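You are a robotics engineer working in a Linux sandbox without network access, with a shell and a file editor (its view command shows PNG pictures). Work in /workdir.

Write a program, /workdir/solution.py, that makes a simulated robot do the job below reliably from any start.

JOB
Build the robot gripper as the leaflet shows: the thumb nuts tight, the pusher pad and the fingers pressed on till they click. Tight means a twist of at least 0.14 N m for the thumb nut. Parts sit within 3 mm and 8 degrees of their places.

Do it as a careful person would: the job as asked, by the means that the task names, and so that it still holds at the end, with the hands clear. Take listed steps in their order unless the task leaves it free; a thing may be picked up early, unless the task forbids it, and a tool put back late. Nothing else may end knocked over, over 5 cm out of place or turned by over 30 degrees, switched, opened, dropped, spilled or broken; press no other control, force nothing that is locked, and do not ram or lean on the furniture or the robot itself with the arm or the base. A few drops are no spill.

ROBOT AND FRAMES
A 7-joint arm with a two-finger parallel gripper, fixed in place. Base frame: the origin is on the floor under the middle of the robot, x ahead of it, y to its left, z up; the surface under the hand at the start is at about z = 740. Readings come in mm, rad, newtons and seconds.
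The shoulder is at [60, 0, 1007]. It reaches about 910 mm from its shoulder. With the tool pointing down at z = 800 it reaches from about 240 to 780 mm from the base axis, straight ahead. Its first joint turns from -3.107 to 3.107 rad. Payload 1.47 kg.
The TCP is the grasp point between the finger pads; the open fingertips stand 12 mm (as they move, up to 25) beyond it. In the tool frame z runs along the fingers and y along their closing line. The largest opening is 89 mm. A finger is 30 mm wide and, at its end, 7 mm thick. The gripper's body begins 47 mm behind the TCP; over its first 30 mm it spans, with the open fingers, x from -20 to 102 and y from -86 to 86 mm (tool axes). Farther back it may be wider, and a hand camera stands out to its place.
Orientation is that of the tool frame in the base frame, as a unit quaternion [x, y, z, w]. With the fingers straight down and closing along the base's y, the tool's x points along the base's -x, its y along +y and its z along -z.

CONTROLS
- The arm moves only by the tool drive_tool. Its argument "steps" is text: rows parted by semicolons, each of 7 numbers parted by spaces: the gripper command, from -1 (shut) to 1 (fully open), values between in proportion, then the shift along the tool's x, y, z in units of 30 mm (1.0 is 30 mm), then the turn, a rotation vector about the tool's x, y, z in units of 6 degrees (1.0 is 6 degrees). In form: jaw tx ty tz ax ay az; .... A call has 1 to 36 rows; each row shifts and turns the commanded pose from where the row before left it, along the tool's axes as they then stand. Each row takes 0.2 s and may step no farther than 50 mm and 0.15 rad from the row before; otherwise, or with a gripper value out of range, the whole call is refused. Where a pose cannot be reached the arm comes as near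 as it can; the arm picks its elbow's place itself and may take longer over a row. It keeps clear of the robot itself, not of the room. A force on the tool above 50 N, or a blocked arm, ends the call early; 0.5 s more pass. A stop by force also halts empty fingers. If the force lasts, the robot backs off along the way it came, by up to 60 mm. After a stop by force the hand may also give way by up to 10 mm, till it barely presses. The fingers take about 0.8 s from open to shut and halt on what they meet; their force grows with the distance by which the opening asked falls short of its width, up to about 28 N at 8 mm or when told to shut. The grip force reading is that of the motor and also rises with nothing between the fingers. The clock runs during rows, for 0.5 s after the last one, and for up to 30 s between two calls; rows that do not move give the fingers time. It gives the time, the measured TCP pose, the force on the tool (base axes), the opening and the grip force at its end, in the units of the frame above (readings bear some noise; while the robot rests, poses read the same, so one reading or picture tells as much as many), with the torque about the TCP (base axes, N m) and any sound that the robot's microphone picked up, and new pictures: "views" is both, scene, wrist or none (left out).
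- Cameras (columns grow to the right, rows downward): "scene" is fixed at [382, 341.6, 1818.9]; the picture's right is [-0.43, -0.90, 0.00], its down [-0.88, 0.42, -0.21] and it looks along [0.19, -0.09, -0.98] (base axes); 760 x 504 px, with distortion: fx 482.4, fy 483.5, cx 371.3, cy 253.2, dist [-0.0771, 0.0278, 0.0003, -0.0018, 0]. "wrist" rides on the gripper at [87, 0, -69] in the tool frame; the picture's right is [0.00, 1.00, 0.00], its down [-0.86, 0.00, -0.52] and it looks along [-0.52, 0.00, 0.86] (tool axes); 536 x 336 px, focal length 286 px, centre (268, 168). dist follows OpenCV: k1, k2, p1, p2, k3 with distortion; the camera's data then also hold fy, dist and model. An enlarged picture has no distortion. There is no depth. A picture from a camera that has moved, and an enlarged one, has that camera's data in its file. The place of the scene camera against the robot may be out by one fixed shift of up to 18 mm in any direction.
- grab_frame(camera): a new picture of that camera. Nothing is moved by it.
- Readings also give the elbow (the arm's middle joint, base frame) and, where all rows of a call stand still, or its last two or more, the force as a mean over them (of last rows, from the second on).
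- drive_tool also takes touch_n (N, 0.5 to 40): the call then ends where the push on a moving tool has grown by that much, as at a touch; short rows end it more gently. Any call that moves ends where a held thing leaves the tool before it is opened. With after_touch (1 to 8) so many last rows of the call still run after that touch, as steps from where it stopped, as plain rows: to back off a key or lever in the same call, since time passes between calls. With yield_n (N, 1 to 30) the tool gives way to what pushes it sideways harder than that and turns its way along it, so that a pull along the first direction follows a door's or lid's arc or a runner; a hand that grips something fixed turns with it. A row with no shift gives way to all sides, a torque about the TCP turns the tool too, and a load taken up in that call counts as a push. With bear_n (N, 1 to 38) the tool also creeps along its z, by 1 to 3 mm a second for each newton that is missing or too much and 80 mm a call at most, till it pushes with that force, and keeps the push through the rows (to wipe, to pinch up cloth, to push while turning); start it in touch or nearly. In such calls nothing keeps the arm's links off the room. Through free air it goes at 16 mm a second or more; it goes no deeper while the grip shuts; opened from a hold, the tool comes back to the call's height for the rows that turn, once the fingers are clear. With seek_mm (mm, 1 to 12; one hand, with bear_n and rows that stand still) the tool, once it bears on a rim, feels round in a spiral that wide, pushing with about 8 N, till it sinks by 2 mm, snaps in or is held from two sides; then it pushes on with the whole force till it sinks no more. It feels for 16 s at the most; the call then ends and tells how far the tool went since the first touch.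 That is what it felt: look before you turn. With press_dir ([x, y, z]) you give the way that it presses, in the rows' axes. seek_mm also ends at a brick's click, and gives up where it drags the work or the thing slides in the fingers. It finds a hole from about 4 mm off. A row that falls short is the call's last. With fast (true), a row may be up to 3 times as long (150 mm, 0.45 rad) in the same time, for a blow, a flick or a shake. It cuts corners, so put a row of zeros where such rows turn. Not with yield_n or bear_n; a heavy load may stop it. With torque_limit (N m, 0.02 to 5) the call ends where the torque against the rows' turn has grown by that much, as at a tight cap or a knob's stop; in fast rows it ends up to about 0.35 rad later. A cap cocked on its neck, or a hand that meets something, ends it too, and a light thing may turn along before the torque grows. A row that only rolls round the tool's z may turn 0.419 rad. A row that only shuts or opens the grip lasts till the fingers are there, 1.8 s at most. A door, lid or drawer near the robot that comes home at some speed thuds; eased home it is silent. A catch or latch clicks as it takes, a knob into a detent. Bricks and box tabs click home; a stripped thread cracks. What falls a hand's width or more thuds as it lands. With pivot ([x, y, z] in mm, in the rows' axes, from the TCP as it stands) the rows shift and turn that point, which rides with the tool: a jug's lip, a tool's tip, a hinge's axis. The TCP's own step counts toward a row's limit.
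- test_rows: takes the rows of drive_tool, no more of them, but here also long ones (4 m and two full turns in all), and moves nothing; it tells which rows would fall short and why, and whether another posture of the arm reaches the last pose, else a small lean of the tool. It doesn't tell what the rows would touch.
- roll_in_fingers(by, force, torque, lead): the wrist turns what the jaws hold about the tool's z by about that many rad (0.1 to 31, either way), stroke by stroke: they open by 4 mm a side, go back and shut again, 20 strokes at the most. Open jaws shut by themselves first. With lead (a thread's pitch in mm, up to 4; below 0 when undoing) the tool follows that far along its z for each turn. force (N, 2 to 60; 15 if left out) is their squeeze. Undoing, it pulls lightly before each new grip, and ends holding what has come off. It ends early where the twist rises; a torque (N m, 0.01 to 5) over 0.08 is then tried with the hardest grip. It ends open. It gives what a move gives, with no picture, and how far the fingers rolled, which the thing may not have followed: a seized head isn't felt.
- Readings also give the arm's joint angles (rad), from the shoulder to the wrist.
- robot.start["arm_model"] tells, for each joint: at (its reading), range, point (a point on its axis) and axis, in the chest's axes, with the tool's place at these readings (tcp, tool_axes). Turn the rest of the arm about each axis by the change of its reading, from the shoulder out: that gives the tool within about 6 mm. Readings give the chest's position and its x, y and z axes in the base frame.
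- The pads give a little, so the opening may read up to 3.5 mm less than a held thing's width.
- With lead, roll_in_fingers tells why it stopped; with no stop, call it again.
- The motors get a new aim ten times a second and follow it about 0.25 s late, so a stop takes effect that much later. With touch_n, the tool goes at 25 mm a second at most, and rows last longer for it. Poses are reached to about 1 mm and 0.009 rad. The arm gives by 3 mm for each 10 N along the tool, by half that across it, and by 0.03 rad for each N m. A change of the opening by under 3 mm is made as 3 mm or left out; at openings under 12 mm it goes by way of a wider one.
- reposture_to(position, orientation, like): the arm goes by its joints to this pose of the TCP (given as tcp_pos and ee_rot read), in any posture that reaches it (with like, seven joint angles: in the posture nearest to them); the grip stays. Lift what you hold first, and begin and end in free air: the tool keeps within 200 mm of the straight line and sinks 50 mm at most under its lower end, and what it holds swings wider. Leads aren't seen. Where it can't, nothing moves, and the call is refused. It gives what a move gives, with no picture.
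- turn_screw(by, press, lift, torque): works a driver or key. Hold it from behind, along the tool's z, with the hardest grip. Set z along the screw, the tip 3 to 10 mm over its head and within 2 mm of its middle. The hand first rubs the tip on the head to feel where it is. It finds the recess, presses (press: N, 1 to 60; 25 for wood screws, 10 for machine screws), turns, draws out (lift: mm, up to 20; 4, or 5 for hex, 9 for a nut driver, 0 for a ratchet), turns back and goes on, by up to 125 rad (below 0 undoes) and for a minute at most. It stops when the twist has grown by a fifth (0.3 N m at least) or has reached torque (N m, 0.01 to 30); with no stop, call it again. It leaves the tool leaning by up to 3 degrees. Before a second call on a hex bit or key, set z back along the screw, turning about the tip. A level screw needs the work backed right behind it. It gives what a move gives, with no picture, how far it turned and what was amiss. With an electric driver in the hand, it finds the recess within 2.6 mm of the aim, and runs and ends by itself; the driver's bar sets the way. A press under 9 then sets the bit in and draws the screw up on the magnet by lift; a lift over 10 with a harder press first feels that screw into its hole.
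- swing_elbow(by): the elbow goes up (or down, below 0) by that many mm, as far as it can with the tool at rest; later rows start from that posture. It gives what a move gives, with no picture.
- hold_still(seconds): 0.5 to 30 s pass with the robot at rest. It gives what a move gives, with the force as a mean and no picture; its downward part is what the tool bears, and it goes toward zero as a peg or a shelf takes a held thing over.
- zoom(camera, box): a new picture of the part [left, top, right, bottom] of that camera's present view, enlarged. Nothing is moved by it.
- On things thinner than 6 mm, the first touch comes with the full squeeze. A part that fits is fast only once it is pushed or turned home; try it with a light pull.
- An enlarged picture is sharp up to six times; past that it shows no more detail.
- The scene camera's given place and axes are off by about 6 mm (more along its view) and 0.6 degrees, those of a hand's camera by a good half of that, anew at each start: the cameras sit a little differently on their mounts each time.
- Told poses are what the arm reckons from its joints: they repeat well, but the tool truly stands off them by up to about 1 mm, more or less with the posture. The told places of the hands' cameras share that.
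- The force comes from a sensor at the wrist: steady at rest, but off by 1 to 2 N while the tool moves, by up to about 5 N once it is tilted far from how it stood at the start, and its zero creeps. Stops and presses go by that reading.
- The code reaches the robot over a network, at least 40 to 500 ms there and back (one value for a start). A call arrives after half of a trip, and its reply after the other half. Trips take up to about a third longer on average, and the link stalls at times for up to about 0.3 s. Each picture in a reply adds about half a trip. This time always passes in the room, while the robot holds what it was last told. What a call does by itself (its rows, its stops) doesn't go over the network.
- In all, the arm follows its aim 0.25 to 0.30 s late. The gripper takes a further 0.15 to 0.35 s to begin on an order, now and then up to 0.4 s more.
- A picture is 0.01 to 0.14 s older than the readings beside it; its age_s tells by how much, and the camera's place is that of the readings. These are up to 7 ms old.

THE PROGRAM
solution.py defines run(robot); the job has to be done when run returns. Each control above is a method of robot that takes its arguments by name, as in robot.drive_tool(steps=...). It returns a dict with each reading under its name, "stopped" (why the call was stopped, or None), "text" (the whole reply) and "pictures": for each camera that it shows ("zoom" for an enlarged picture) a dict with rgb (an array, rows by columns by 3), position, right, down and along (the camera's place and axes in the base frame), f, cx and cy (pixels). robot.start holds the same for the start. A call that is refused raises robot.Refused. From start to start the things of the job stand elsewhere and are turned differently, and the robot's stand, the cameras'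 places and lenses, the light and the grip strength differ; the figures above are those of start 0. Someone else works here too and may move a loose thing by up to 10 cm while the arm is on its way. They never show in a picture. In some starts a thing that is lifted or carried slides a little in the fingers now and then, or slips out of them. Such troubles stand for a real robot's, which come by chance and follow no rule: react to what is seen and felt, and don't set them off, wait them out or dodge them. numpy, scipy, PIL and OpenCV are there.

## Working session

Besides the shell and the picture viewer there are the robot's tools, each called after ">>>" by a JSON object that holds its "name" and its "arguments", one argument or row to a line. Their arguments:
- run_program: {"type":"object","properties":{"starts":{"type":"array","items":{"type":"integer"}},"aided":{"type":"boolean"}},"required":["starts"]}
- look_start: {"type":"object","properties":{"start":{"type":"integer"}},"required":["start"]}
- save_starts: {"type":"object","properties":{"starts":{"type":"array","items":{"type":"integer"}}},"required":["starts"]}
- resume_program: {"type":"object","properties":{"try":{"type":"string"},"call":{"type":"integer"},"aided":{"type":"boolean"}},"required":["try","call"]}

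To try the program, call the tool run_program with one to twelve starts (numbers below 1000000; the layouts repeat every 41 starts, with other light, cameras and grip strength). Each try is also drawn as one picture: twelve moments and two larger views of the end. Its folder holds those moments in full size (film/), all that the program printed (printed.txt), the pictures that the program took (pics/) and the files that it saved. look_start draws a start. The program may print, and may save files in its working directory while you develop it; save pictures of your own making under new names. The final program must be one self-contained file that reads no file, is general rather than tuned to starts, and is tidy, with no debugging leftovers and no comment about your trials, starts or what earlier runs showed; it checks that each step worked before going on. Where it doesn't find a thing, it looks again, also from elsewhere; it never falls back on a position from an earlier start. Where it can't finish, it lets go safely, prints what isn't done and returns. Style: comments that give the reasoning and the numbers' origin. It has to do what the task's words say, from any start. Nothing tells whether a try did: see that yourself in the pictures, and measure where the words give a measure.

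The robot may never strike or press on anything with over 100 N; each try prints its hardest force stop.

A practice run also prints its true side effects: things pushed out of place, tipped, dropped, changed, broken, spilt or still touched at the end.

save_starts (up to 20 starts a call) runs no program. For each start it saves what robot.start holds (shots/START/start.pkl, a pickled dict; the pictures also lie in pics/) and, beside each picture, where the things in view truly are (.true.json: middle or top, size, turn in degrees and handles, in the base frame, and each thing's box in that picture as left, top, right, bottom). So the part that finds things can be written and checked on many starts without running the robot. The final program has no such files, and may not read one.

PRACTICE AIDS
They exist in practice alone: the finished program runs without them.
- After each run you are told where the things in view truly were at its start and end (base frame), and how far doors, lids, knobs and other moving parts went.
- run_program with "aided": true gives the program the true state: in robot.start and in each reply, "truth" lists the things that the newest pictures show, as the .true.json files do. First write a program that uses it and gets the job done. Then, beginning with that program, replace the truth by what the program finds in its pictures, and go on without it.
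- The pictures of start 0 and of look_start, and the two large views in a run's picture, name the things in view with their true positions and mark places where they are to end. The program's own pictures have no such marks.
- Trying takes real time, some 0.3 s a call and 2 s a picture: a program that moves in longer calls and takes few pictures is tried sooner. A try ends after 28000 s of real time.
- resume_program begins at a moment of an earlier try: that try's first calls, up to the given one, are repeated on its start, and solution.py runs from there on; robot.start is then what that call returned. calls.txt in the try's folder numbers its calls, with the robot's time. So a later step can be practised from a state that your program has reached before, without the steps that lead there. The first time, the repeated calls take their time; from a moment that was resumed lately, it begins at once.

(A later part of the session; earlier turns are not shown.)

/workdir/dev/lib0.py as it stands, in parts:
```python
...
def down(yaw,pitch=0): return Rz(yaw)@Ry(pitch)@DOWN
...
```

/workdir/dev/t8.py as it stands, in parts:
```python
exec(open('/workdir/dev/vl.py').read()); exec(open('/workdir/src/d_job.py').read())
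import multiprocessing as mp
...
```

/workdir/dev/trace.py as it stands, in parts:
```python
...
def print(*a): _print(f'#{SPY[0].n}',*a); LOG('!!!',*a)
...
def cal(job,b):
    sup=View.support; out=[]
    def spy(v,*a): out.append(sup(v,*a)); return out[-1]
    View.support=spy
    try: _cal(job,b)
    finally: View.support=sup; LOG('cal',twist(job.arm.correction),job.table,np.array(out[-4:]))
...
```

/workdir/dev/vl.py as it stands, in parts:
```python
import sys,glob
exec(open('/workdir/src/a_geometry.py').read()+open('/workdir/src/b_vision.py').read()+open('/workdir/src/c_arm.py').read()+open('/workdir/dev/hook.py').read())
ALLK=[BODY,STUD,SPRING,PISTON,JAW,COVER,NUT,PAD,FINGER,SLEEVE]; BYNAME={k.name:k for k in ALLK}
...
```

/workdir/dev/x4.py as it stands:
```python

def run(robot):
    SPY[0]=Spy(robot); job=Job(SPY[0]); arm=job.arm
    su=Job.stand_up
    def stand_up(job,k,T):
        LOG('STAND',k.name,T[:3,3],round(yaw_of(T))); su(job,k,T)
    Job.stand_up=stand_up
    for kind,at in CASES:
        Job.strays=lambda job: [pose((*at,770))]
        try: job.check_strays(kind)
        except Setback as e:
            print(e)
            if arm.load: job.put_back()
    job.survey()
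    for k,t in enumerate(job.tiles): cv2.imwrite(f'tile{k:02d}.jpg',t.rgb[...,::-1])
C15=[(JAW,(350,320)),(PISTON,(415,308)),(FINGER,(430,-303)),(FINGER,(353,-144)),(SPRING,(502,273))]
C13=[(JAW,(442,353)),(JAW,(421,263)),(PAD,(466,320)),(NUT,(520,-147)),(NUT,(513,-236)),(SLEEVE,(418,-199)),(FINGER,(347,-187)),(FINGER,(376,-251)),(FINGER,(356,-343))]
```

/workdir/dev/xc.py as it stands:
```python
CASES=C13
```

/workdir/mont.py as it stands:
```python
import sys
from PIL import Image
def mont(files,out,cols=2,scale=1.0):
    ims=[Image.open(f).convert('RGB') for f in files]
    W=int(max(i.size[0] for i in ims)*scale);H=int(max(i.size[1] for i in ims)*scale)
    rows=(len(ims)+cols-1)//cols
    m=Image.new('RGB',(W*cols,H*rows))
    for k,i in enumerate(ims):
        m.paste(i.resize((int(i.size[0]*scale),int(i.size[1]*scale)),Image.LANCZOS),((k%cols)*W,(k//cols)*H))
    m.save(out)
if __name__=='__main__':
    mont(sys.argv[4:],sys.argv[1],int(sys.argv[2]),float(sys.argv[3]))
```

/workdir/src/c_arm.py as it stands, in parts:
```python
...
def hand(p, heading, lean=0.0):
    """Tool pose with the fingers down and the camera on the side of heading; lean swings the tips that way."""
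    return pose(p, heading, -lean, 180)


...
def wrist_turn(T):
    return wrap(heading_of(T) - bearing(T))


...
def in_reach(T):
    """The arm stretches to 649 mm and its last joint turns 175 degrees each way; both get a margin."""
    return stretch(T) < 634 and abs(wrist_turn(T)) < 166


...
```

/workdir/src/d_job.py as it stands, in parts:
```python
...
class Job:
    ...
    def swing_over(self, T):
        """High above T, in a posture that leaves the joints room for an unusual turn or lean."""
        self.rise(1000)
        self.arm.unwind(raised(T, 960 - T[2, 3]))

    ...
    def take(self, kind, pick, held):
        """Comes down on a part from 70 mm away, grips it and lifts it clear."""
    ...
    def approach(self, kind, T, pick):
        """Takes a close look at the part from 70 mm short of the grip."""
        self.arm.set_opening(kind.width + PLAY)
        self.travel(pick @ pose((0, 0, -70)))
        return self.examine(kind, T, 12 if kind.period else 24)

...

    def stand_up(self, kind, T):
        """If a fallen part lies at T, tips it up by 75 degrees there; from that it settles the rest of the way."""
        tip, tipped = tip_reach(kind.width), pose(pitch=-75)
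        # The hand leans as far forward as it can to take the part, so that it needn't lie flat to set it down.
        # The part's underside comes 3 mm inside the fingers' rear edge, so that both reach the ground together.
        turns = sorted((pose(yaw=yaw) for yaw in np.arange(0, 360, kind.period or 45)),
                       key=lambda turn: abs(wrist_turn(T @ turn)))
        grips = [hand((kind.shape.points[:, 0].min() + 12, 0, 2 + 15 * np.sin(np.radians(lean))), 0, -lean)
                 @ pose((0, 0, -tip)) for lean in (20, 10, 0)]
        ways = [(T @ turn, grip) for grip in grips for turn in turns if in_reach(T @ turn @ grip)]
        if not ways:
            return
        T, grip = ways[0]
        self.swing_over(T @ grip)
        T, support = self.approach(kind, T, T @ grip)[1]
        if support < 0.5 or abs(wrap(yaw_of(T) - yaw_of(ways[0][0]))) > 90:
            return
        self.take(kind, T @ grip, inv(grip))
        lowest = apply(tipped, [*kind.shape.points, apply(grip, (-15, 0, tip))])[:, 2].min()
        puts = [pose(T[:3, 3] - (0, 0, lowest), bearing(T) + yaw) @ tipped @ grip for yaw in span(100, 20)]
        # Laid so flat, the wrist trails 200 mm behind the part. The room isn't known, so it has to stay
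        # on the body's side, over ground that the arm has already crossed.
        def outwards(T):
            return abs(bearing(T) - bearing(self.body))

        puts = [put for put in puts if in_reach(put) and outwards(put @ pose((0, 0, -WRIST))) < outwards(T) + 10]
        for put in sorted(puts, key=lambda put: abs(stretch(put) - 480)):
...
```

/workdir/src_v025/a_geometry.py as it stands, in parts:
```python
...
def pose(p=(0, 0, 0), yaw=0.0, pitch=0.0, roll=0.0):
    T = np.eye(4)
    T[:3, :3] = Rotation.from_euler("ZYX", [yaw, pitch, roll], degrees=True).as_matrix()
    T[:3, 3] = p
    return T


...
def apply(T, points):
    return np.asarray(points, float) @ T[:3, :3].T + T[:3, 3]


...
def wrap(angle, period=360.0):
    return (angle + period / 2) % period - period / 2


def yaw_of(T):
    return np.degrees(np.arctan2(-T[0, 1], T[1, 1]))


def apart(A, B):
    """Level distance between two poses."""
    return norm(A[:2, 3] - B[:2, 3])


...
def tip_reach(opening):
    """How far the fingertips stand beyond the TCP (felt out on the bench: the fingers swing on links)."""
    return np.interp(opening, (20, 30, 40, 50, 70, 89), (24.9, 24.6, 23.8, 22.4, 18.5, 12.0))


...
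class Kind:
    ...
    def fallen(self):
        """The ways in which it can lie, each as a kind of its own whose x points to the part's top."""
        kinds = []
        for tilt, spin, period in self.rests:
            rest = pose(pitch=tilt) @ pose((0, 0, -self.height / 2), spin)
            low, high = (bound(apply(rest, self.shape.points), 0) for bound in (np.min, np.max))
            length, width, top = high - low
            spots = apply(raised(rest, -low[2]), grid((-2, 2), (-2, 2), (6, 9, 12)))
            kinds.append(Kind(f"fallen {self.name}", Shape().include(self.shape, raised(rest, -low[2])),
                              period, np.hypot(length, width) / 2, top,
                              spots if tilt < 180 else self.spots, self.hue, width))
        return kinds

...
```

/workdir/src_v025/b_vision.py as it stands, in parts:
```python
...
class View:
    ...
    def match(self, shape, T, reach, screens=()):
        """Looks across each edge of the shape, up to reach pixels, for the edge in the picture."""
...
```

>>> {"name": "resume_program", "arguments": {
  "try": "022_start13",
  "call": 166
}}

```text
start 13: the program ran to its end; ended at 725 s after 90 calls; force stops 0; side effects: none; picture: runs/027_start13/film.png
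truly, at the start (base frame, mm): gripper body middle [517.0, 59.0, 780.0], turned 56.0 degrees; red spring middle [614.0, 240.0, 777.0], turned -100.0 degrees; piston middle [535.0, 254.0, 796.0], turned -100.0 degrees; base jaw middle [462.0, 449.0, 779.0], turned -100.0 degrees; grip sleeve middle [448.0, -181.0, 770.0], turned -86.0 degrees; base jaw middle [448.0, 365.0, 779.0], turned -100.0 degrees; grip sleeve middle [453.0, -266.0, 770.0], turned -86.0 degrees; base jaw middle [433.0, 282.0, 779.0], turned -100.0 degrees; grip sleeve middle [458.0, -351.0, 770.0], turned -86.0 degrees; gripper cover middle [588.0, 387.0, 770.0], turned -100.0 degrees; gripper finger middle [368.0, -186.0, 778.0], turned -86.0 degrees; thumb nut middle [528.0, -176.0, 767.0], turned -86.0 degrees; gripper finger middle [373.0, -271.0, 778.0], turned -86.0 degrees; thumb nut middle [533.0, -261.0, 767.0], turned -86.0 degrees; gripper finger middle [378.0, -356.0, 778.0], turned -86.0 degrees; thumb nut middle [538.0, -346.0, 767.0], turned -86.0 degrees
truly, at the end (base frame, mm): gripper body middle [517.0, 59.0, 780.0], turned 56.0 degrees; red spring middle [593.0, 261.0, 777.0], turned -111.0 degrees; piston middle [505.0, 209.0, 768.0], turned -1.0 degrees; base jaw middle [462.0, 449.0, 779.0], turned -100.0 degrees; grip sleeve middle [423.0, -186.0, 770.0], turned -102.0 degrees; base jaw middle [442.0, 354.0, 770.0], turned 145.0 degrees; grip sleeve middle [427.0, -259.0, 770.0], turned -118.0 degrees; base jaw middle [421.0, 263.0, 773.0], turned -115.0 degrees; grip sleeve middle [458.0, -351.0, 770.0], turned -86.0 degrees; gripper cover middle [588.0, 387.0, 770.0], turned -100.0 degrees; gripper finger middle [347.0, -187.0, 775.0], turned -170.0 degrees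; thumb nut middle [457.0, -99.0, 749.0], turned 88.0 degrees; gripper finger middle [384.0, -238.0, 778.0], turned 132.0 degrees; thumb nut middle [513.0, -236.0, 767.0], turned -151.0 degrees; gripper finger middle [358.0, -342.0, 768.0], turned -136.0 degrees; thumb nut middle [538.0, -346.0, 767.0], turned -86.0 degrees
#186 the fingers didn't get the fallen pusher pad
#195 the fallen thumb nut slipped out of the fingers
#215 the fingers didn't get the fallen finger
#231 a fallen finger had to be stood up
```

```bash
cd /workdir && grep -E "stray|STAND|stopped|!!!|  v0" runs/027_start13/trace.txt | cut -c1-150; cd runs/027_start13 && python3 ../../mont.py /tmp/m.png 4 0.6 $(ls v0*.jpg | head -24)
```

```text
stray jaw [442. 353.] U=0.24 1@1 0.54 | 5@20 0.64 | 0@21 0.54
  v001 fallen jaw sup=0.54 at=[442.05 358.71 741.31] yaw=55.8 d=[ 0. -0.  0. -0. -0. -0.] px/mm=3.2
STAND fallen jaw [442.05 358.71 741.15] 56
  v002 fallen jaw sup=0.17 at=[438.23 354.49 741.15] yaw=49.9 d=[-5.64  0.79  0.    0.    0.   -5.9 ] px/mm=4.1
  v003 fallen jaw sup=0.18 at=[442.52 354.81 741.15] yaw=-124.5 d=[ 2.96  2.58  0.    0.    0.   -0.29] px/mm=4.1
STAND fallen jaw [441.53 354.22 761.15] -125
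STAND fallen jaw [443.8  355.85 761.15] 55
  v004 fallen jaw sup=0.13 at=[452.76 353.26 761.15] yaw=64.9 d=[ 2.96 -8.84  0.    0.    0.    9.48] px/mm=3.8
  v005 fallen jaw sup=0.15 at=[449.6  350.74 761.15] yaw=-120.7 d=[0.91 7.67 0.   0.   0.   3.91] px/mm=3.8
stray jaw [421. 263.] U=0.21 0@21 0.42 | 0@1 0.41 | 2@1 0.44
  v006 fallen jaw sup=0.42 at=[419.47 258.7  761.08] yaw=-115.5 d=[ 0.  0.  0.  0. -0.  0.] px/mm=3.3
stray pusher pad [466. 320.] U=0.48 1@21 0.99 | 1@1 0.28 | 0@1 0.26
  v007 fallen pusher pad sup=0.99 at=[465.01 320.3  760.75] yaw=0.0 d=[ 0.  0. -0.  0. -0.  0.] px/mm=4.3
STAND fallen pusher pad [465.01 320.3  761.15] 0
  v008 fallen pusher pad sup=0.65 at=[465.53 320.54 761.15] yaw=-180.0 d=[-0.52 -0.25  0.    0.    0.    0.  ] px/mm=3.9
  #185 drive 10 {'touch_n': 5} t=535 p=[453.4 320.3 802.9] F=[ 0.  -0.8  0.6] w=34.3 stopped in row 8: TOUCH 
!!! the fingers didn't get the fallen pusher pad
stray thumb nut [ 520. -147.] U=0.59 1@21 0.73 | 1@1 0.73 | 0@21 0.44
  v009 fallen thumb nut sup=0.73 at=[ 520.46 -145.8   760.91] yaw=0.0 d=[ 0.  0.  0.  0. -0. -0.] px/mm=4.3
STAND fallen thumb nut [ 520.46 -145.8   761.15] 0
  v010 fallen thumb nut sup=0.59 at=[ 521.44 -146.16  761.15] yaw=-180.0 d=[-0.98  0.35  0.    0.    0.   -0.  ] px/mm=4.3
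  #195 drive 4  t=563 p=[ 509.9 -146.3  820.7] F=[-0.2 -0.1  0.2] w=0.0 stopped in row 4: the held thing left the tool 
!!! the fallen thumb nut slipped out of the fingers
stray thumb nut [ 513. -236.] U=0.55 1@1 0.75 | 1@21 0.67 | 0@1 0.43
  v011 fallen thumb nut sup=0.75 at=[ 512.88 -234.84  741.  ] yaw=0.0 d=[ 0.  0.  0. -0. -0. -0.] px/mm=4.1
STAND fallen thumb nut [ 512.88 -234.84  741.15] 0
  v012 fallen thumb nut sup=0.09 at=[ 520.91 -237.72  741.15] yaw=135.0 d=[-7.72 -3.64  0.    0.    0.    0.  ] px/mm=4.3
STAND fallen thumb nut [ 513.21 -234.44  761.15] 0
  v013 fallen thumb nut sup=0.45 at=[ 512.86 -235.21  761.15] yaw=135.0 d=[-0.3   0.79  0.    0.    0.   -0.  ] px/mm=4.3
stray sleeve [ 418. -199.] U=1.00 
stray finger [ 347. -187.] U=0.33 0@1 0.76 | 0@21 0.71 | 2@21 0.70
  v014 fallen finger sup=0.76 at=[ 348.41 -185.95  740.7 ] yaw=-170.5 d=[-0.  0.  0. -0. -0. -0.] px/mm=3.2
STAND fallen finger [ 348.41 -185.95  741.15] -170
  v015 fallen finger sup=0.51 at=[ 354.21 -184.67  741.15] yaw=-168.1 d=[-5.93 -0.3   0.    0.    0.    2.34] px/mm=4.4
  v016 fallen finger sup=0.20 at=[ 354.24 -185.87  741.15] yaw=-1.9 d=[  5.76  -0.89   0.     0.     0.   -11.44] px/mm=4.4
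  #214 drive 10 {'touch_n': 5} t=619 p=[ 346.8 -185.9  788.7] F=[-0.6 -0.5  1. ] w=24.5 stopped in row 7: TOUCH 
!!! the fingers didn't get the fallen finger
stray finger [ 376. -251.] U=0.47 3@20 0.68 | 2@22 0.66 | 2@1 0.66
  v017 fallen finger sup=0.68 at=[ 375.6  -244.88  760.44] yaw=72.8 d=[ 0. -0.  0. -0. -0. -0.] px/mm=3.3
STAND fallen finger [ 375.6  -244.88  761.15] 73
  v018 fallen finger sup=0.81 at=[ 376.07 -245.48  761.15] yaw=72.6 d=[-0.44 -0.62  0.    0.    0.   -0.14] px/mm=4.8
  v019 fallen finger sup=0.34 at=[ 377.99 -251.83  761.15] yaw=-106.1 d=[5.93 4.34 0.   0.   0.   1.12] px/mm=4.8
  #228 drive 36 {'touch_n': 4} t=670 p=[ 396.8 -226.6  789.3] F=[-0.1 -0.5  0.6] w=30.0 stopped in row 36: TOUCH 
!!! a fallen finger had to be stood up
stray finger [ 356. -343.] U=0.40 1@21 0.74 | 1@2 0.64 | 2@21 0.56
  v020 fallen finger sup=0.74 at=[ 358.46 -341.08  761.1 ] yaw=133.8 d=[-0. -0. -0.  0. -0. -0.] px/mm=3.4
STAND fallen finger [ 358.46 -341.08  761.15] 134
STAND fallen finger [ 359.31 -340.65  741.15] 134
STAND fallen finger [ 363.19 -335.65  761.15] 132
```

View /tmp/m.png

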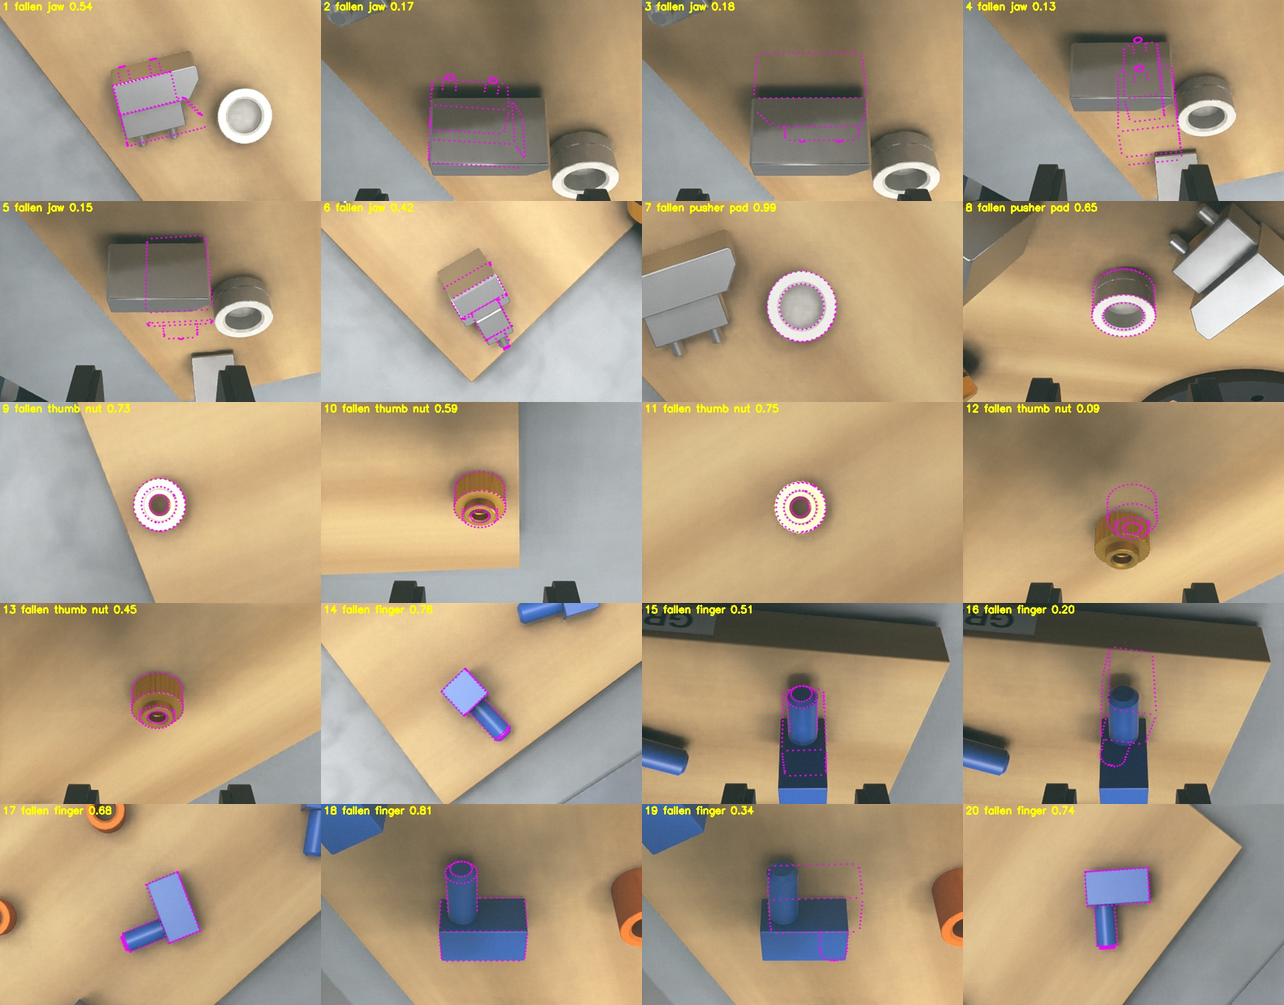

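```bash
cd /workdir && python3 - <<'E'
p='src/d_job.py'; s=open(p).read()
old=s[s.index("    def stand_up(self, kind, T):"):s.index("        lowest = apply(tipped")]
new='''    def stand_up(self, kind, T):
        """If a fallen part lies at T, tips it up by 75 degrees there; from that it settles the rest of the way."""
        tip, tipped = tip_reach(kind.width), pose(pitch=-75)
        # The hand leans as far forward as it can to take the part, so that it needn't lie flat to set it down.
        turns = sorted((pose(yaw=yaw) for yaw in np.arange(0, 360, kind.period or 45)),
                       key=lambda turn: abs(wrist_turn(T @ turn)))
        grips = [hand((kind.middle, 0, 2 + 15 * np.sin(np.radians(lean))), 0, -lean) @ pose((0, 0, -tip))
                 for lean in (20, 10)]
        ways = [(T @ turn, grip) for grip in grips for turn in turns if in_reach(T @ turn @ grip)]
        if not ways:
            return
        guess, grip = ways[0]
        self.swing_over(guess @ grip)
        T, support = self.approach(kind, guess, guess @ grip)[1]
        # From above a part on the bench looks like one on a board; from this slant it then seems shifted.
        if support < 0.42 or apart(T, guess) > 4 or kind.period and abs(wrap(yaw_of(T) - yaw_of(guess))) > 20:
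            return
        self.take(kind, T @ grip, inv(grip))
'''
s=s.replace(old,new)
open(p,'w').write(s)
p='src/a_geometry.py'; s=open(p).read()
s=s.replace("""                              spots if tilt < 180 else self.spots, self.hue, width))""","""                              spots if tilt < 180 else self.spots, self.hue, width,
                              middle=low[0] + 12 if tilt < 180 else -8))""")
open(p,'w').write(s)
E
echo "CASES=[(NUT,(520,-147)),(NUT,(520,-147)),(NUT,(513,-236)),(NUT,(513,-236)),(FINGER,(347,-187)),(PISTON,(505,209))]" > dev/xc.py; EXTRA="dev/x4.py dev/xc.py" ./mk.sh 99 022_start13/laid.pkl
```

```text
(no output)
```

>>> {"name": "resume_program", "arguments": {
  "try": "022_start13",
  "call": 166
}}

```text
start 13: the program ran to its end; ended at 722 s after 101 calls; force stops 0; side effects: none; picture: runs/028_start13/film.png
truly, at the start (base frame, mm): gripper body middle [517.0, 59.0, 780.0], turned 56.0 degrees; red spring middle [614.0, 240.0, 777.0], turned -100.0 degrees; piston middle [535.0, 254.0, 796.0], turned -100.0 degrees; base jaw middle [462.0, 449.0, 779.0], turned -100.0 degrees; grip sleeve middle [448.0, -181.0, 770.0], turned -86.0 degrees; base jaw middle [448.0, 365.0, 779.0], turned -100.0 degrees; grip sleeve middle [453.0, -266.0, 770.0], turned -86.0 degrees; base jaw middle [433.0, 282.0, 779.0], turned -100.0 degrees; grip sleeve middle [458.0, -351.0, 770.0], turned -86.0 degrees; gripper cover middle [588.0, 387.0, 770.0], turned -100.0 degrees; gripper finger middle [368.0, -186.0, 778.0], turned -86.0 degrees; thumb nut middle [528.0, -176.0, 767.0], turned -86.0 degrees; gripper finger middle [373.0, -271.0, 778.0], turned -86.0 degrees; thumb nut middle [533.0, -261.0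, 767.0], turned -86.0 degrees; gripper finger middle [378.0, -356.0, 778.0], turned -86.0 degrees; thumb nut middle [538.0, -346.0, 767.0], turned -86.0 degrees
truly, at the end (base frame, mm): gripper body middle [517.0, 59.0, 780.0], turned 56.0 degrees; red spring middle [593.0, 261.0, 777.0], turned -111.0 degrees; piston middle [505.0, 209.0, 768.0], turned -1.0 degrees; base jaw middle [462.0, 449.0, 779.0], turned -100.0 degrees; grip sleeve middle [423.0, -186.0, 770.0], turned -102.0 degrees; base jaw middle [442.0, 353.0, 770.0], turned 146.0 degrees; grip sleeve middle [427.0, -259.0, 770.0], turned -118.0 degrees; base jaw middle [421.0, 263.0, 773.0], turned -115.0 degrees; grip sleeve middle [458.0, -351.0, 770.0], turned -86.0 degrees; gripper cover middle [588.0, 387.0, 770.0], turned -100.0 degrees; gripper finger middle [351.0, -169.0, 778.0], turned 87.0 degrees; thumb nut middle [526.0, -140.0, 769.0], turned 154.0 degrees; gripper finger middle [376.0, -246.0, 768.0], turned -17.0 degrees; thumb nut middle [518.0, -217.0, 767.0], turned 6.0 degrees; gripper finger middle [358.0, -342.0, 768.0], turned -136.0 degrees; thumb nut middle [538.0, -346.0, 767.0], turned -86.0 degrees
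#184 a fallen thumb nut had to be stood up
#204 a fallen thumb nut had to be stood up
#220 a fallen thumb nut had to be stood up
#242 a fallen finger had to be stood up
```

```bash
cd /workdir && grep -E "stray|STAND|stopped|!!!|  v0" runs/028_start13/trace.txt | cut -c1-130
```

```text
stray thumb nut [ 520. -147.] U=0.79 1@21 0.77 | 1@1 0.74 | 0@21 0.44
  v001 fallen thumb nut sup=0.77 at=[ 520.49 -145.87  761.13] yaw=0.0 d=[-0.  0. -0. -0. -0. -0.] px/mm=4.4
stray thumb nut [ 520. -147.] U=0.68 1@21 0.75 | 1@1 0.68 | 0@21 0.44
  v002 fallen thumb nut sup=0.75 at=[ 520.41 -145.53  760.97] yaw=0.0 d=[ 0.  0.  0. -0.  0. -0.] px/mm=4.4
STAND fallen thumb nut [ 520.41 -145.53  761.15] 0
  v003 fallen thumb nut sup=0.54 at=[ 521.37 -146.45  761.15] yaw=-180.0 d=[-0.96  0.92  0.    0.    0.    0.  ] px/mm=4.3
  #181 drive 36 {'touch_n': 4} t=511 p=[ 533.9 -120.5  786.4] F=[ 0.  -0.3  0.8] w=19.7 stopped in row 36: TOUCH 
!!! a fallen thumb nut had to be stood up
stray thumb nut [ 513. -236.] U=0.58 1@1 0.74 | 1@21 0.67 | 0@1 0.42
  v004 fallen thumb nut sup=0.74 at=[ 512.38 -235.14  741.02] yaw=0.0 d=[ 0. -0.  0. -0. -0. -0.] px/mm=4.1
STAND fallen thumb nut [ 512.38 -235.14  741.15] 0
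  v005 fallen thumb nut sup=0.08 at=[ 519.03 -233.38  741.15] yaw=135.0 d=[-3.46 -5.95  0.    0.    0.    0.  ] px/mm=4.3
STAND fallen thumb nut [ 512.87 -234.81  761.15] 0
  v006 fallen thumb nut sup=0.51 at=[ 512.65 -234.72  761.15] yaw=135.0 d=[0.21 0.09 0.   0.   0.   0.  ] px/mm=4.3
  #201 drive 36 {'touch_n': 4} t=567 p=[ 520.2 -207.6  786.5] F=[ 0.  -0.3  1. ] w=18.7 stopped in row 36: TOUCH 
!!! a fallen thumb nut had to be stood up
stray thumb nut [ 513. -236.] U=0.34 0@21 0.84 | 0@1 0.58 | 0@21 0.46
  v007 fallen thumb nut sup=0.84 at=[ 513.88 -226.15  760.72] yaw=-113.2 d=[ 0. -0.  0.  0. -0. -0.] px/mm=4.3
STAND fallen thumb nut [ 513.88 -226.15  761.15] -113
  v008 fallen thumb nut sup=0.82 at=[ 514.55 -226.75  761.15] yaw=-113.7 d=[ 0.28  0.85  0.    0.    0.   -0.45] px/mm=6.0
  v009 fallen thumb nut sup=0.48 at=[ 512.91 -230.47  761.15] yaw=65.9 d=[ 5.66 -0.81  0.    0.    0.   -0.85] px/mm=6.3
!!! a fallen thumb nut had to be stood up
stray finger [ 347. -187.] U=0.28 0@21 0.79 | 2@21 0.77 | 0@1 0.76
  v010 fallen finger sup=0.79 at=[ 347.54 -184.35  760.8 ] yaw=-170.1 d=[ 0.  0.  0. -0.  0.  0.] px/mm=3.3
STAND fallen finger [ 347.54 -184.35  761.15] -170
  v011 fallen finger sup=0.53 at=[ 348.43 -186.04  761.15] yaw=-168.1 d=[-0.59  1.82  0.    0.    0.    2.04] px/mm=4.4
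  v012 fallen finger sup=0.64 at=[ 368.86 -181.71  761.15] yaw=12.0 d=[ 8.45 -1.07  0.    0.    0.    2.06] px/mm=4.2
STAND fallen finger [ 346.8  -185.54  761.15] -170
  v013 fallen finger sup=0.92 at=[ 348.43 -185.7   761.15] yaw=-170.0 d=[-1.58  0.44  0.    0.    0.    0.19] px/mm=4.4
  v014 fallen finger sup=0.92 at=[ 369.13 -182.16  761.15] yaw=9.6 d=[ 9.58 -0.46  0.    0.    0.   -0.13] px/mm=4.2
!!! a fallen finger had to be stood up
stray piston [505. 209.] U=0.17 1@1 0.27 | 1@21 0.22 | 0@1 0.22
  v015 fallen piston sup=0.27 at=[504.88 209.74 741.36] yaw=-135.1 d=[ 0.  0.  0.  0.  0. -0.] px/mm=2.3
```

```bash
cd /workdir && python3 - <<'E'
import re,glob,collections,numpy as np
held=collections.defaultdict(list); after=collections.defaultdict(list); empty=[]; cal=[]
for f in sorted(glob.glob('runs/01[5-9]_*/trace.txt')):
    L=open(f).read().split('\n'); retry=False
    V=[(i,re.match(r'\s+v\d+ (.+) sup=([\d.]+) at=\[(.*?)\].*d=\[(.*?)\]',l)) for i,l in enumerate(L)]
    V=[(i,m) for i,m in V if m]
    for i,m in V:
        if 'held moved' in L[i+1]: held[m[1]].append(float(m[2]))
        elif L[i+1].startswith('=== step') or L[i+1].startswith('END'): after[m[1]].append(float(m[2]))
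    for i,l in enumerate(L):
        if l.startswith('=== retry'):
            blk=[]
            for j,m in V:
                if i<j<i+12: blk.append(m)
            if blk: empty.append((f[5:16],blk[-1][1],blk[-1][2],np.array(blk[-1][4].split(),float).round(1)[[0,1,2,5]].tolist()))
        if l.startswith('cal'): cal.append(min(map(float,l.split('[')[-1].strip(']').split())))
for n,d in(('held',held),('after',after)):
    print(n,{k:(len(v),np.sort(v)[:3].tolist()) for k,v in d.items()})
print(sorted(cal)[:6])
for e in empty: print(e)
E
```

```text
Traceback (most recent call last):
  File "<stdin>", line 16, in <module>
ValueError: could not convert string to float: '741.88]'
```

```bash
cd /workdir && cat > dev/marg.py <<'E'
import re,glob,collections,sys,numpy as np
held=collections.defaultdict(list); after=collections.defaultdict(list); empty=[]; cal=[]
for f in sorted(d+'/trace.txt' for d in sys.argv[1:]):
    L=open(f).read().split('\n')+['']; retry=False
    V=[(i,re.match(r'\s+v\d+ (.+) sup=([\d.]+) at=\[(.*?)\].*d=\[(.*?)\]',l)) for i,l in enumerate(L)]
    V=[(i,m) for i,m in V if m]
    for i,m in V:
        if 'held moved' in L[i+1]: held[m[1]].append(float(m[2]))
        elif L[i+1].startswith('=== step') or L[i+1].startswith('END'): after[m[1]].append(float(m[2]))
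    for i,l in enumerate(L):
        if l.startswith('=== retry'):
            blk=[]
            for j,m in V:
                if i<j<i+8: blk.append(m)
            if blk: empty.append((f[5:16],blk[-1][1],blk[-1][2],np.array(blk[-1][4].split(),float).round(1)[[0,1,2,5]].tolist()))
        if l.startswith('cal') and l.count('[')==2: cal.append(min(map(float,l.split('[')[-1].strip(']').split())))
for n,d in(('held',held),('after',after)):
    print(n,{k:(len(v),np.sort(v)[:3].tolist()) for k,v in d.items()})
print(sorted(cal)[:6])
for e in empty: print(e)
E
python3 dev/marg.py runs/01[6-9]_*
```

```text
held {'spring': (17, [0.48, 0.49, 0.5]), 'piston': (17, [0.61, 0.62, 0.65]), 'jaw': (49, [0.54, 0.58, 0.61]), 'cover': (17, [0.27, 0.41, 0.45]), 'thumb nut': (48, [0.6, 0.6, 0.63]), 'pusher pad': (16, [0.77, 0.78, 0.79]), 'finger': (48, [0.16, 0.34, 0.36]), 'sleeve': (42, [0.54, 0.61, 0.62])}
after {'spring': (17, [0.67, 0.71, 0.73]), 'piston': (17, [0.55, 0.58, 0.66]), 'jaw': (48, [0.57, 0.62, 0.64]), 'cover': (16, [0.49, 0.56, 0.57]), 'thumb nut': (48, [0.74, 0.76, 0.76]), 'pusher pad': (16, [0.69, 0.69, 0.69]), 'finger': (44, [0.46, 0.52, 0.62]), 'sleeve': (28, [0.82, 0.87, 0.87])}
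[0.36, 0.39, 0.51, 0.78, 0.8, 0.89]
('016_start2/', 'spring', '0.75', [0.4, -0.1, -2.1, -0.0])
('017_start1/', 'jaw', '0.16', [-1.9, 1.0, -0.0, 0.2])
('017_start10', 'jaw', '0.18', [-3.5, -2.4, 0.6, 0.1])
('017_start10', 'sleeve', '0.18', [-2.7, 0.8, -2.2, -0.0])
('017_start10', 'sleeve', '0.07', [-3.8, 1.6, 0.4, -0.0])
('017_start3/', 'finger', '0.66', [0.4, -0.2, 1.3, -0.4])
('017_start5/', 'jaw', '0.14', [0.9, 1.4, -0.4, 0.2])
('017_start5/', 'jaw', '0.13', [1.0, 1.4, -0.1, -0.1])
('017_start6/', 'jaw', '0.20', [-2.5, 3.0, 0.7, 2.3])
('017_start8/', 'jaw', '0.16', [-2.9, 2.0, -0.4, -0.6])
('017_start8/', 'thumb nut', '0.09', [2.6, -1.8, 0.3, 0.0])
('017_start8/', 'finger', '0.65', [-1.0, -0.5, 2.0, -0.3])
('017_start8/', 'body', '0.33', [0.2, 0.0, 0.2, -0.5])
('017_start9/', 'body', '0.34', [-0.2, 0.7, -0.8, 0.4])
('017_start9/', 'finger', '0.59', [0.9, -0.0, 1.5, 0.2])
('017_start9/', 'finger', '0.64', [0.5, -0.6, 1.6, -0.2])
('017_start9/', 'finger', '0.68', [-0.5, 0.1, 2.9, -0.2])
('019_start11', 'jaw', '0.21', [-2.9, -0.8, 0.3, -0.6])
('019_start16', 'jaw', '0.12', [-0.3, -1.9, -0.1, 0.4])
('019_start16', 'jaw', '0.14', [-0.3, -1.9, 0.1, -0.3])
('019_start16', 'jaw', '0.18', [-2.2, 3.4, 0.4, 0.4])
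('019_start16', 'jaw', '0.17', [-2.8, 1.8, -0.2, -0.9])
('019_start16', 'cover', '0.27', [-0.0, -0.5, -5.3, 0.3])
('019_start8/', 'finger', '0.11', [0.1, 0.9, -0.4, -0.2])
```

```bash
cd /workdir && python3 dev/marg.py runs/019_* | head -3; grep -h -B1 "held moved" runs/01[6-9]_*/trace.txt | grep -E "sup=0\.[0-3]" | cut -c1-140; grep -l -E "(finger sup=0.16|cover sup=0.27)" runs/01[6-9]_*/trace.txt; diff src_v019/d_job.py src/d_job.py | grep -c '^[<>]'
```

```text
held {'spring': (8, [0.48, 0.5, 0.54]), 'piston': (8, [0.61, 0.62, 0.66]), 'jaw': (24, [0.54, 0.65, 0.72]), 'cover': (8, [0.59, 0.66, 0.67]), 'thumb nut': (24, [0.6, 0.68, 0.74]), 'pusher pad': (8, [0.79, 0.84, 0.84]), 'finger': (24, [0.51, 0.52, 0.53]), 'sleeve': (24, [0.69, 0.69, 0.7])}
after {'spring': (8, [0.71, 0.73, 0.75]), 'piston': (8, [0.58, 0.72, 0.72]), 'jaw': (24, [0.62, 0.65, 0.66]), 'cover': (8, [0.56, 0.58, 0.65]), 'thumb nut': (24, [0.78, 0.81, 0.82]), 'pusher pad': (8, [0.7, 0.71, 0.74]), 'finger': (24, [0.67, 0.7, 0.73]), 'sleeve': (16, [0.87, 0.91, 0.92])}
[0.36, 0.39, 0.51, 0.78, 0.8, 0.89]
  v068 finger sup=0.34 at=[527.63  46.19 870.11] yaw=128.3 d=[-2.98  0.34  0.    0.22 -0.46 -1.28] px/mm=4.3
  v077 finger sup=0.16 at=[535.13 -18.1  881.88] yaw=-115.6 d=[-2.87 -1.25  0.    0.76 -0.01 -5.37] px/mm=4.3
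  v040 cover sup=0.27 at=[494.87 -26.34 862.09] yaw=56.9 d=[-0.75 -2.19 -0.   -0.6   0.65 -1.3 ] px/mm=2.5
  v080 finger sup=0.36 at=[529.55 -69.73 881.51] yaw=179.0 d=[-0.18 -0.06 -0.    0.19  0.06  1.24] px/mm=4.2
runs/017_start10/trace.txt
runs/017_start5/trace.txt
runs/017_start8/trace.txt
runs/019_start16/trace.txt
188
```

```bash
cd /workdir && cat > dev/slips.py <<'E'
import re,glob,sys,numpy as np
for f in sorted(d+'/trace.txt' for d in sys.argv[1:]):
    try: L=open(f).read().split('\n')
    except: continue
    body=None; grip=None
    for i,l in enumerate(L):
        m=re.match(r'\s+v\d+ body sup=[\d.]+ at=\[(.*?)\]',l)
        if m: body=np.array(m[1].split(),float)
        m=re.match(r'\s+#(\d+) drive (\d+) .*t=(\d+) p=\[(.*?)\].* w=([\d.]+)(.*)',l)
        if m:
            p=np.array(m[4].split(),float); last=(int(m[1]),int(m[3]),p,m[6],m[2])
            if m[2]=='1' and p[2]<830 and body is not None and np.linalg.norm(p[:2]-body[:2])>100: grip=last
        if 'slipped' in l and grip and body is not None:
            print(f[5:-10],l[13:26],'calls',last[0]-grip[0],'dt',last[1]-grip[1],'moved %.0f dz %.0f'%(np.linalg.norm(last[2][:2]-grip[2][:2]),last[2][2]-grip[2][2]),'of %.0f left %.0f'%(np.linalg.norm(grip[2][:2]-body[:2]),np.linalg.norm(last[2][:2]-body[:2])),last[3][:20].strip(),'/',last[4])
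E
python3 dev/slips.py runs/00[5-9]_* runs/01[0-9]_*
```

```text
017_start10 the jaw slipp calls 2 dt 3 moved 17 dz 103 of 395 left 378 stopped in row 4: t / 25
017_start10 the sleeve sl calls 2 dt 5 moved 209 dz 121 of 334 left 127 stopped in row 10: / 16
017_start10 the sleeve sl calls 2 dt 4 moved 113 dz 120 of 409 left 296 stopped in row 7: t / 19
017_start5 the jaw slipp calls 1 dt 1 moved 0 dz 29 of 378 left 379 stopped in row 4: t / 4
017_start5 the jaw slipp calls 1 dt 1 moved 1 dz 29 of 378 left 379 stopped in row 4: t / 4
017_start8 the jaw slipp calls 2 dt 5 moved 145 dz 103 of 300 left 157 stopped in row 11: / 21
017_start8 the thumb nut calls 2 dt 4 moved 69 dz 103 of 288 left 220 stopped in row 6: t / 15
019_start11 the jaw slipp calls 2 dt 4 moved 12 dz 103 of 311 left 299 stopped in row 4: t / 16
019_start16 the jaw slipp calls 1 dt 2 moved 0 dz 30 of 189 left 189 stopped in row 5: t / 5
019_start16 the jaw slipp calls 1 dt 1 moved 1 dz 30 of 191 left 191 stopped in row 4: t / 4
019_start16 the jaw slipp calls 1 dt 1 moved 1 dz 29 of 358 left 358 stopped in row 4: t / 4
019_start16 the jaw slipp calls 1 dt 2 moved 1 dz 30 of 358 left 358 stopped in row 5: t / 5
019_start16 the cover sli calls 2 dt 3 moved 45 dz 103 of 349 left 305 stopped in row 5: t / 19
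019_start8 the finger sl calls 2 dt 3 moved 55 dz 110 of 291 left 236 stopped in row 6: t / 22
```

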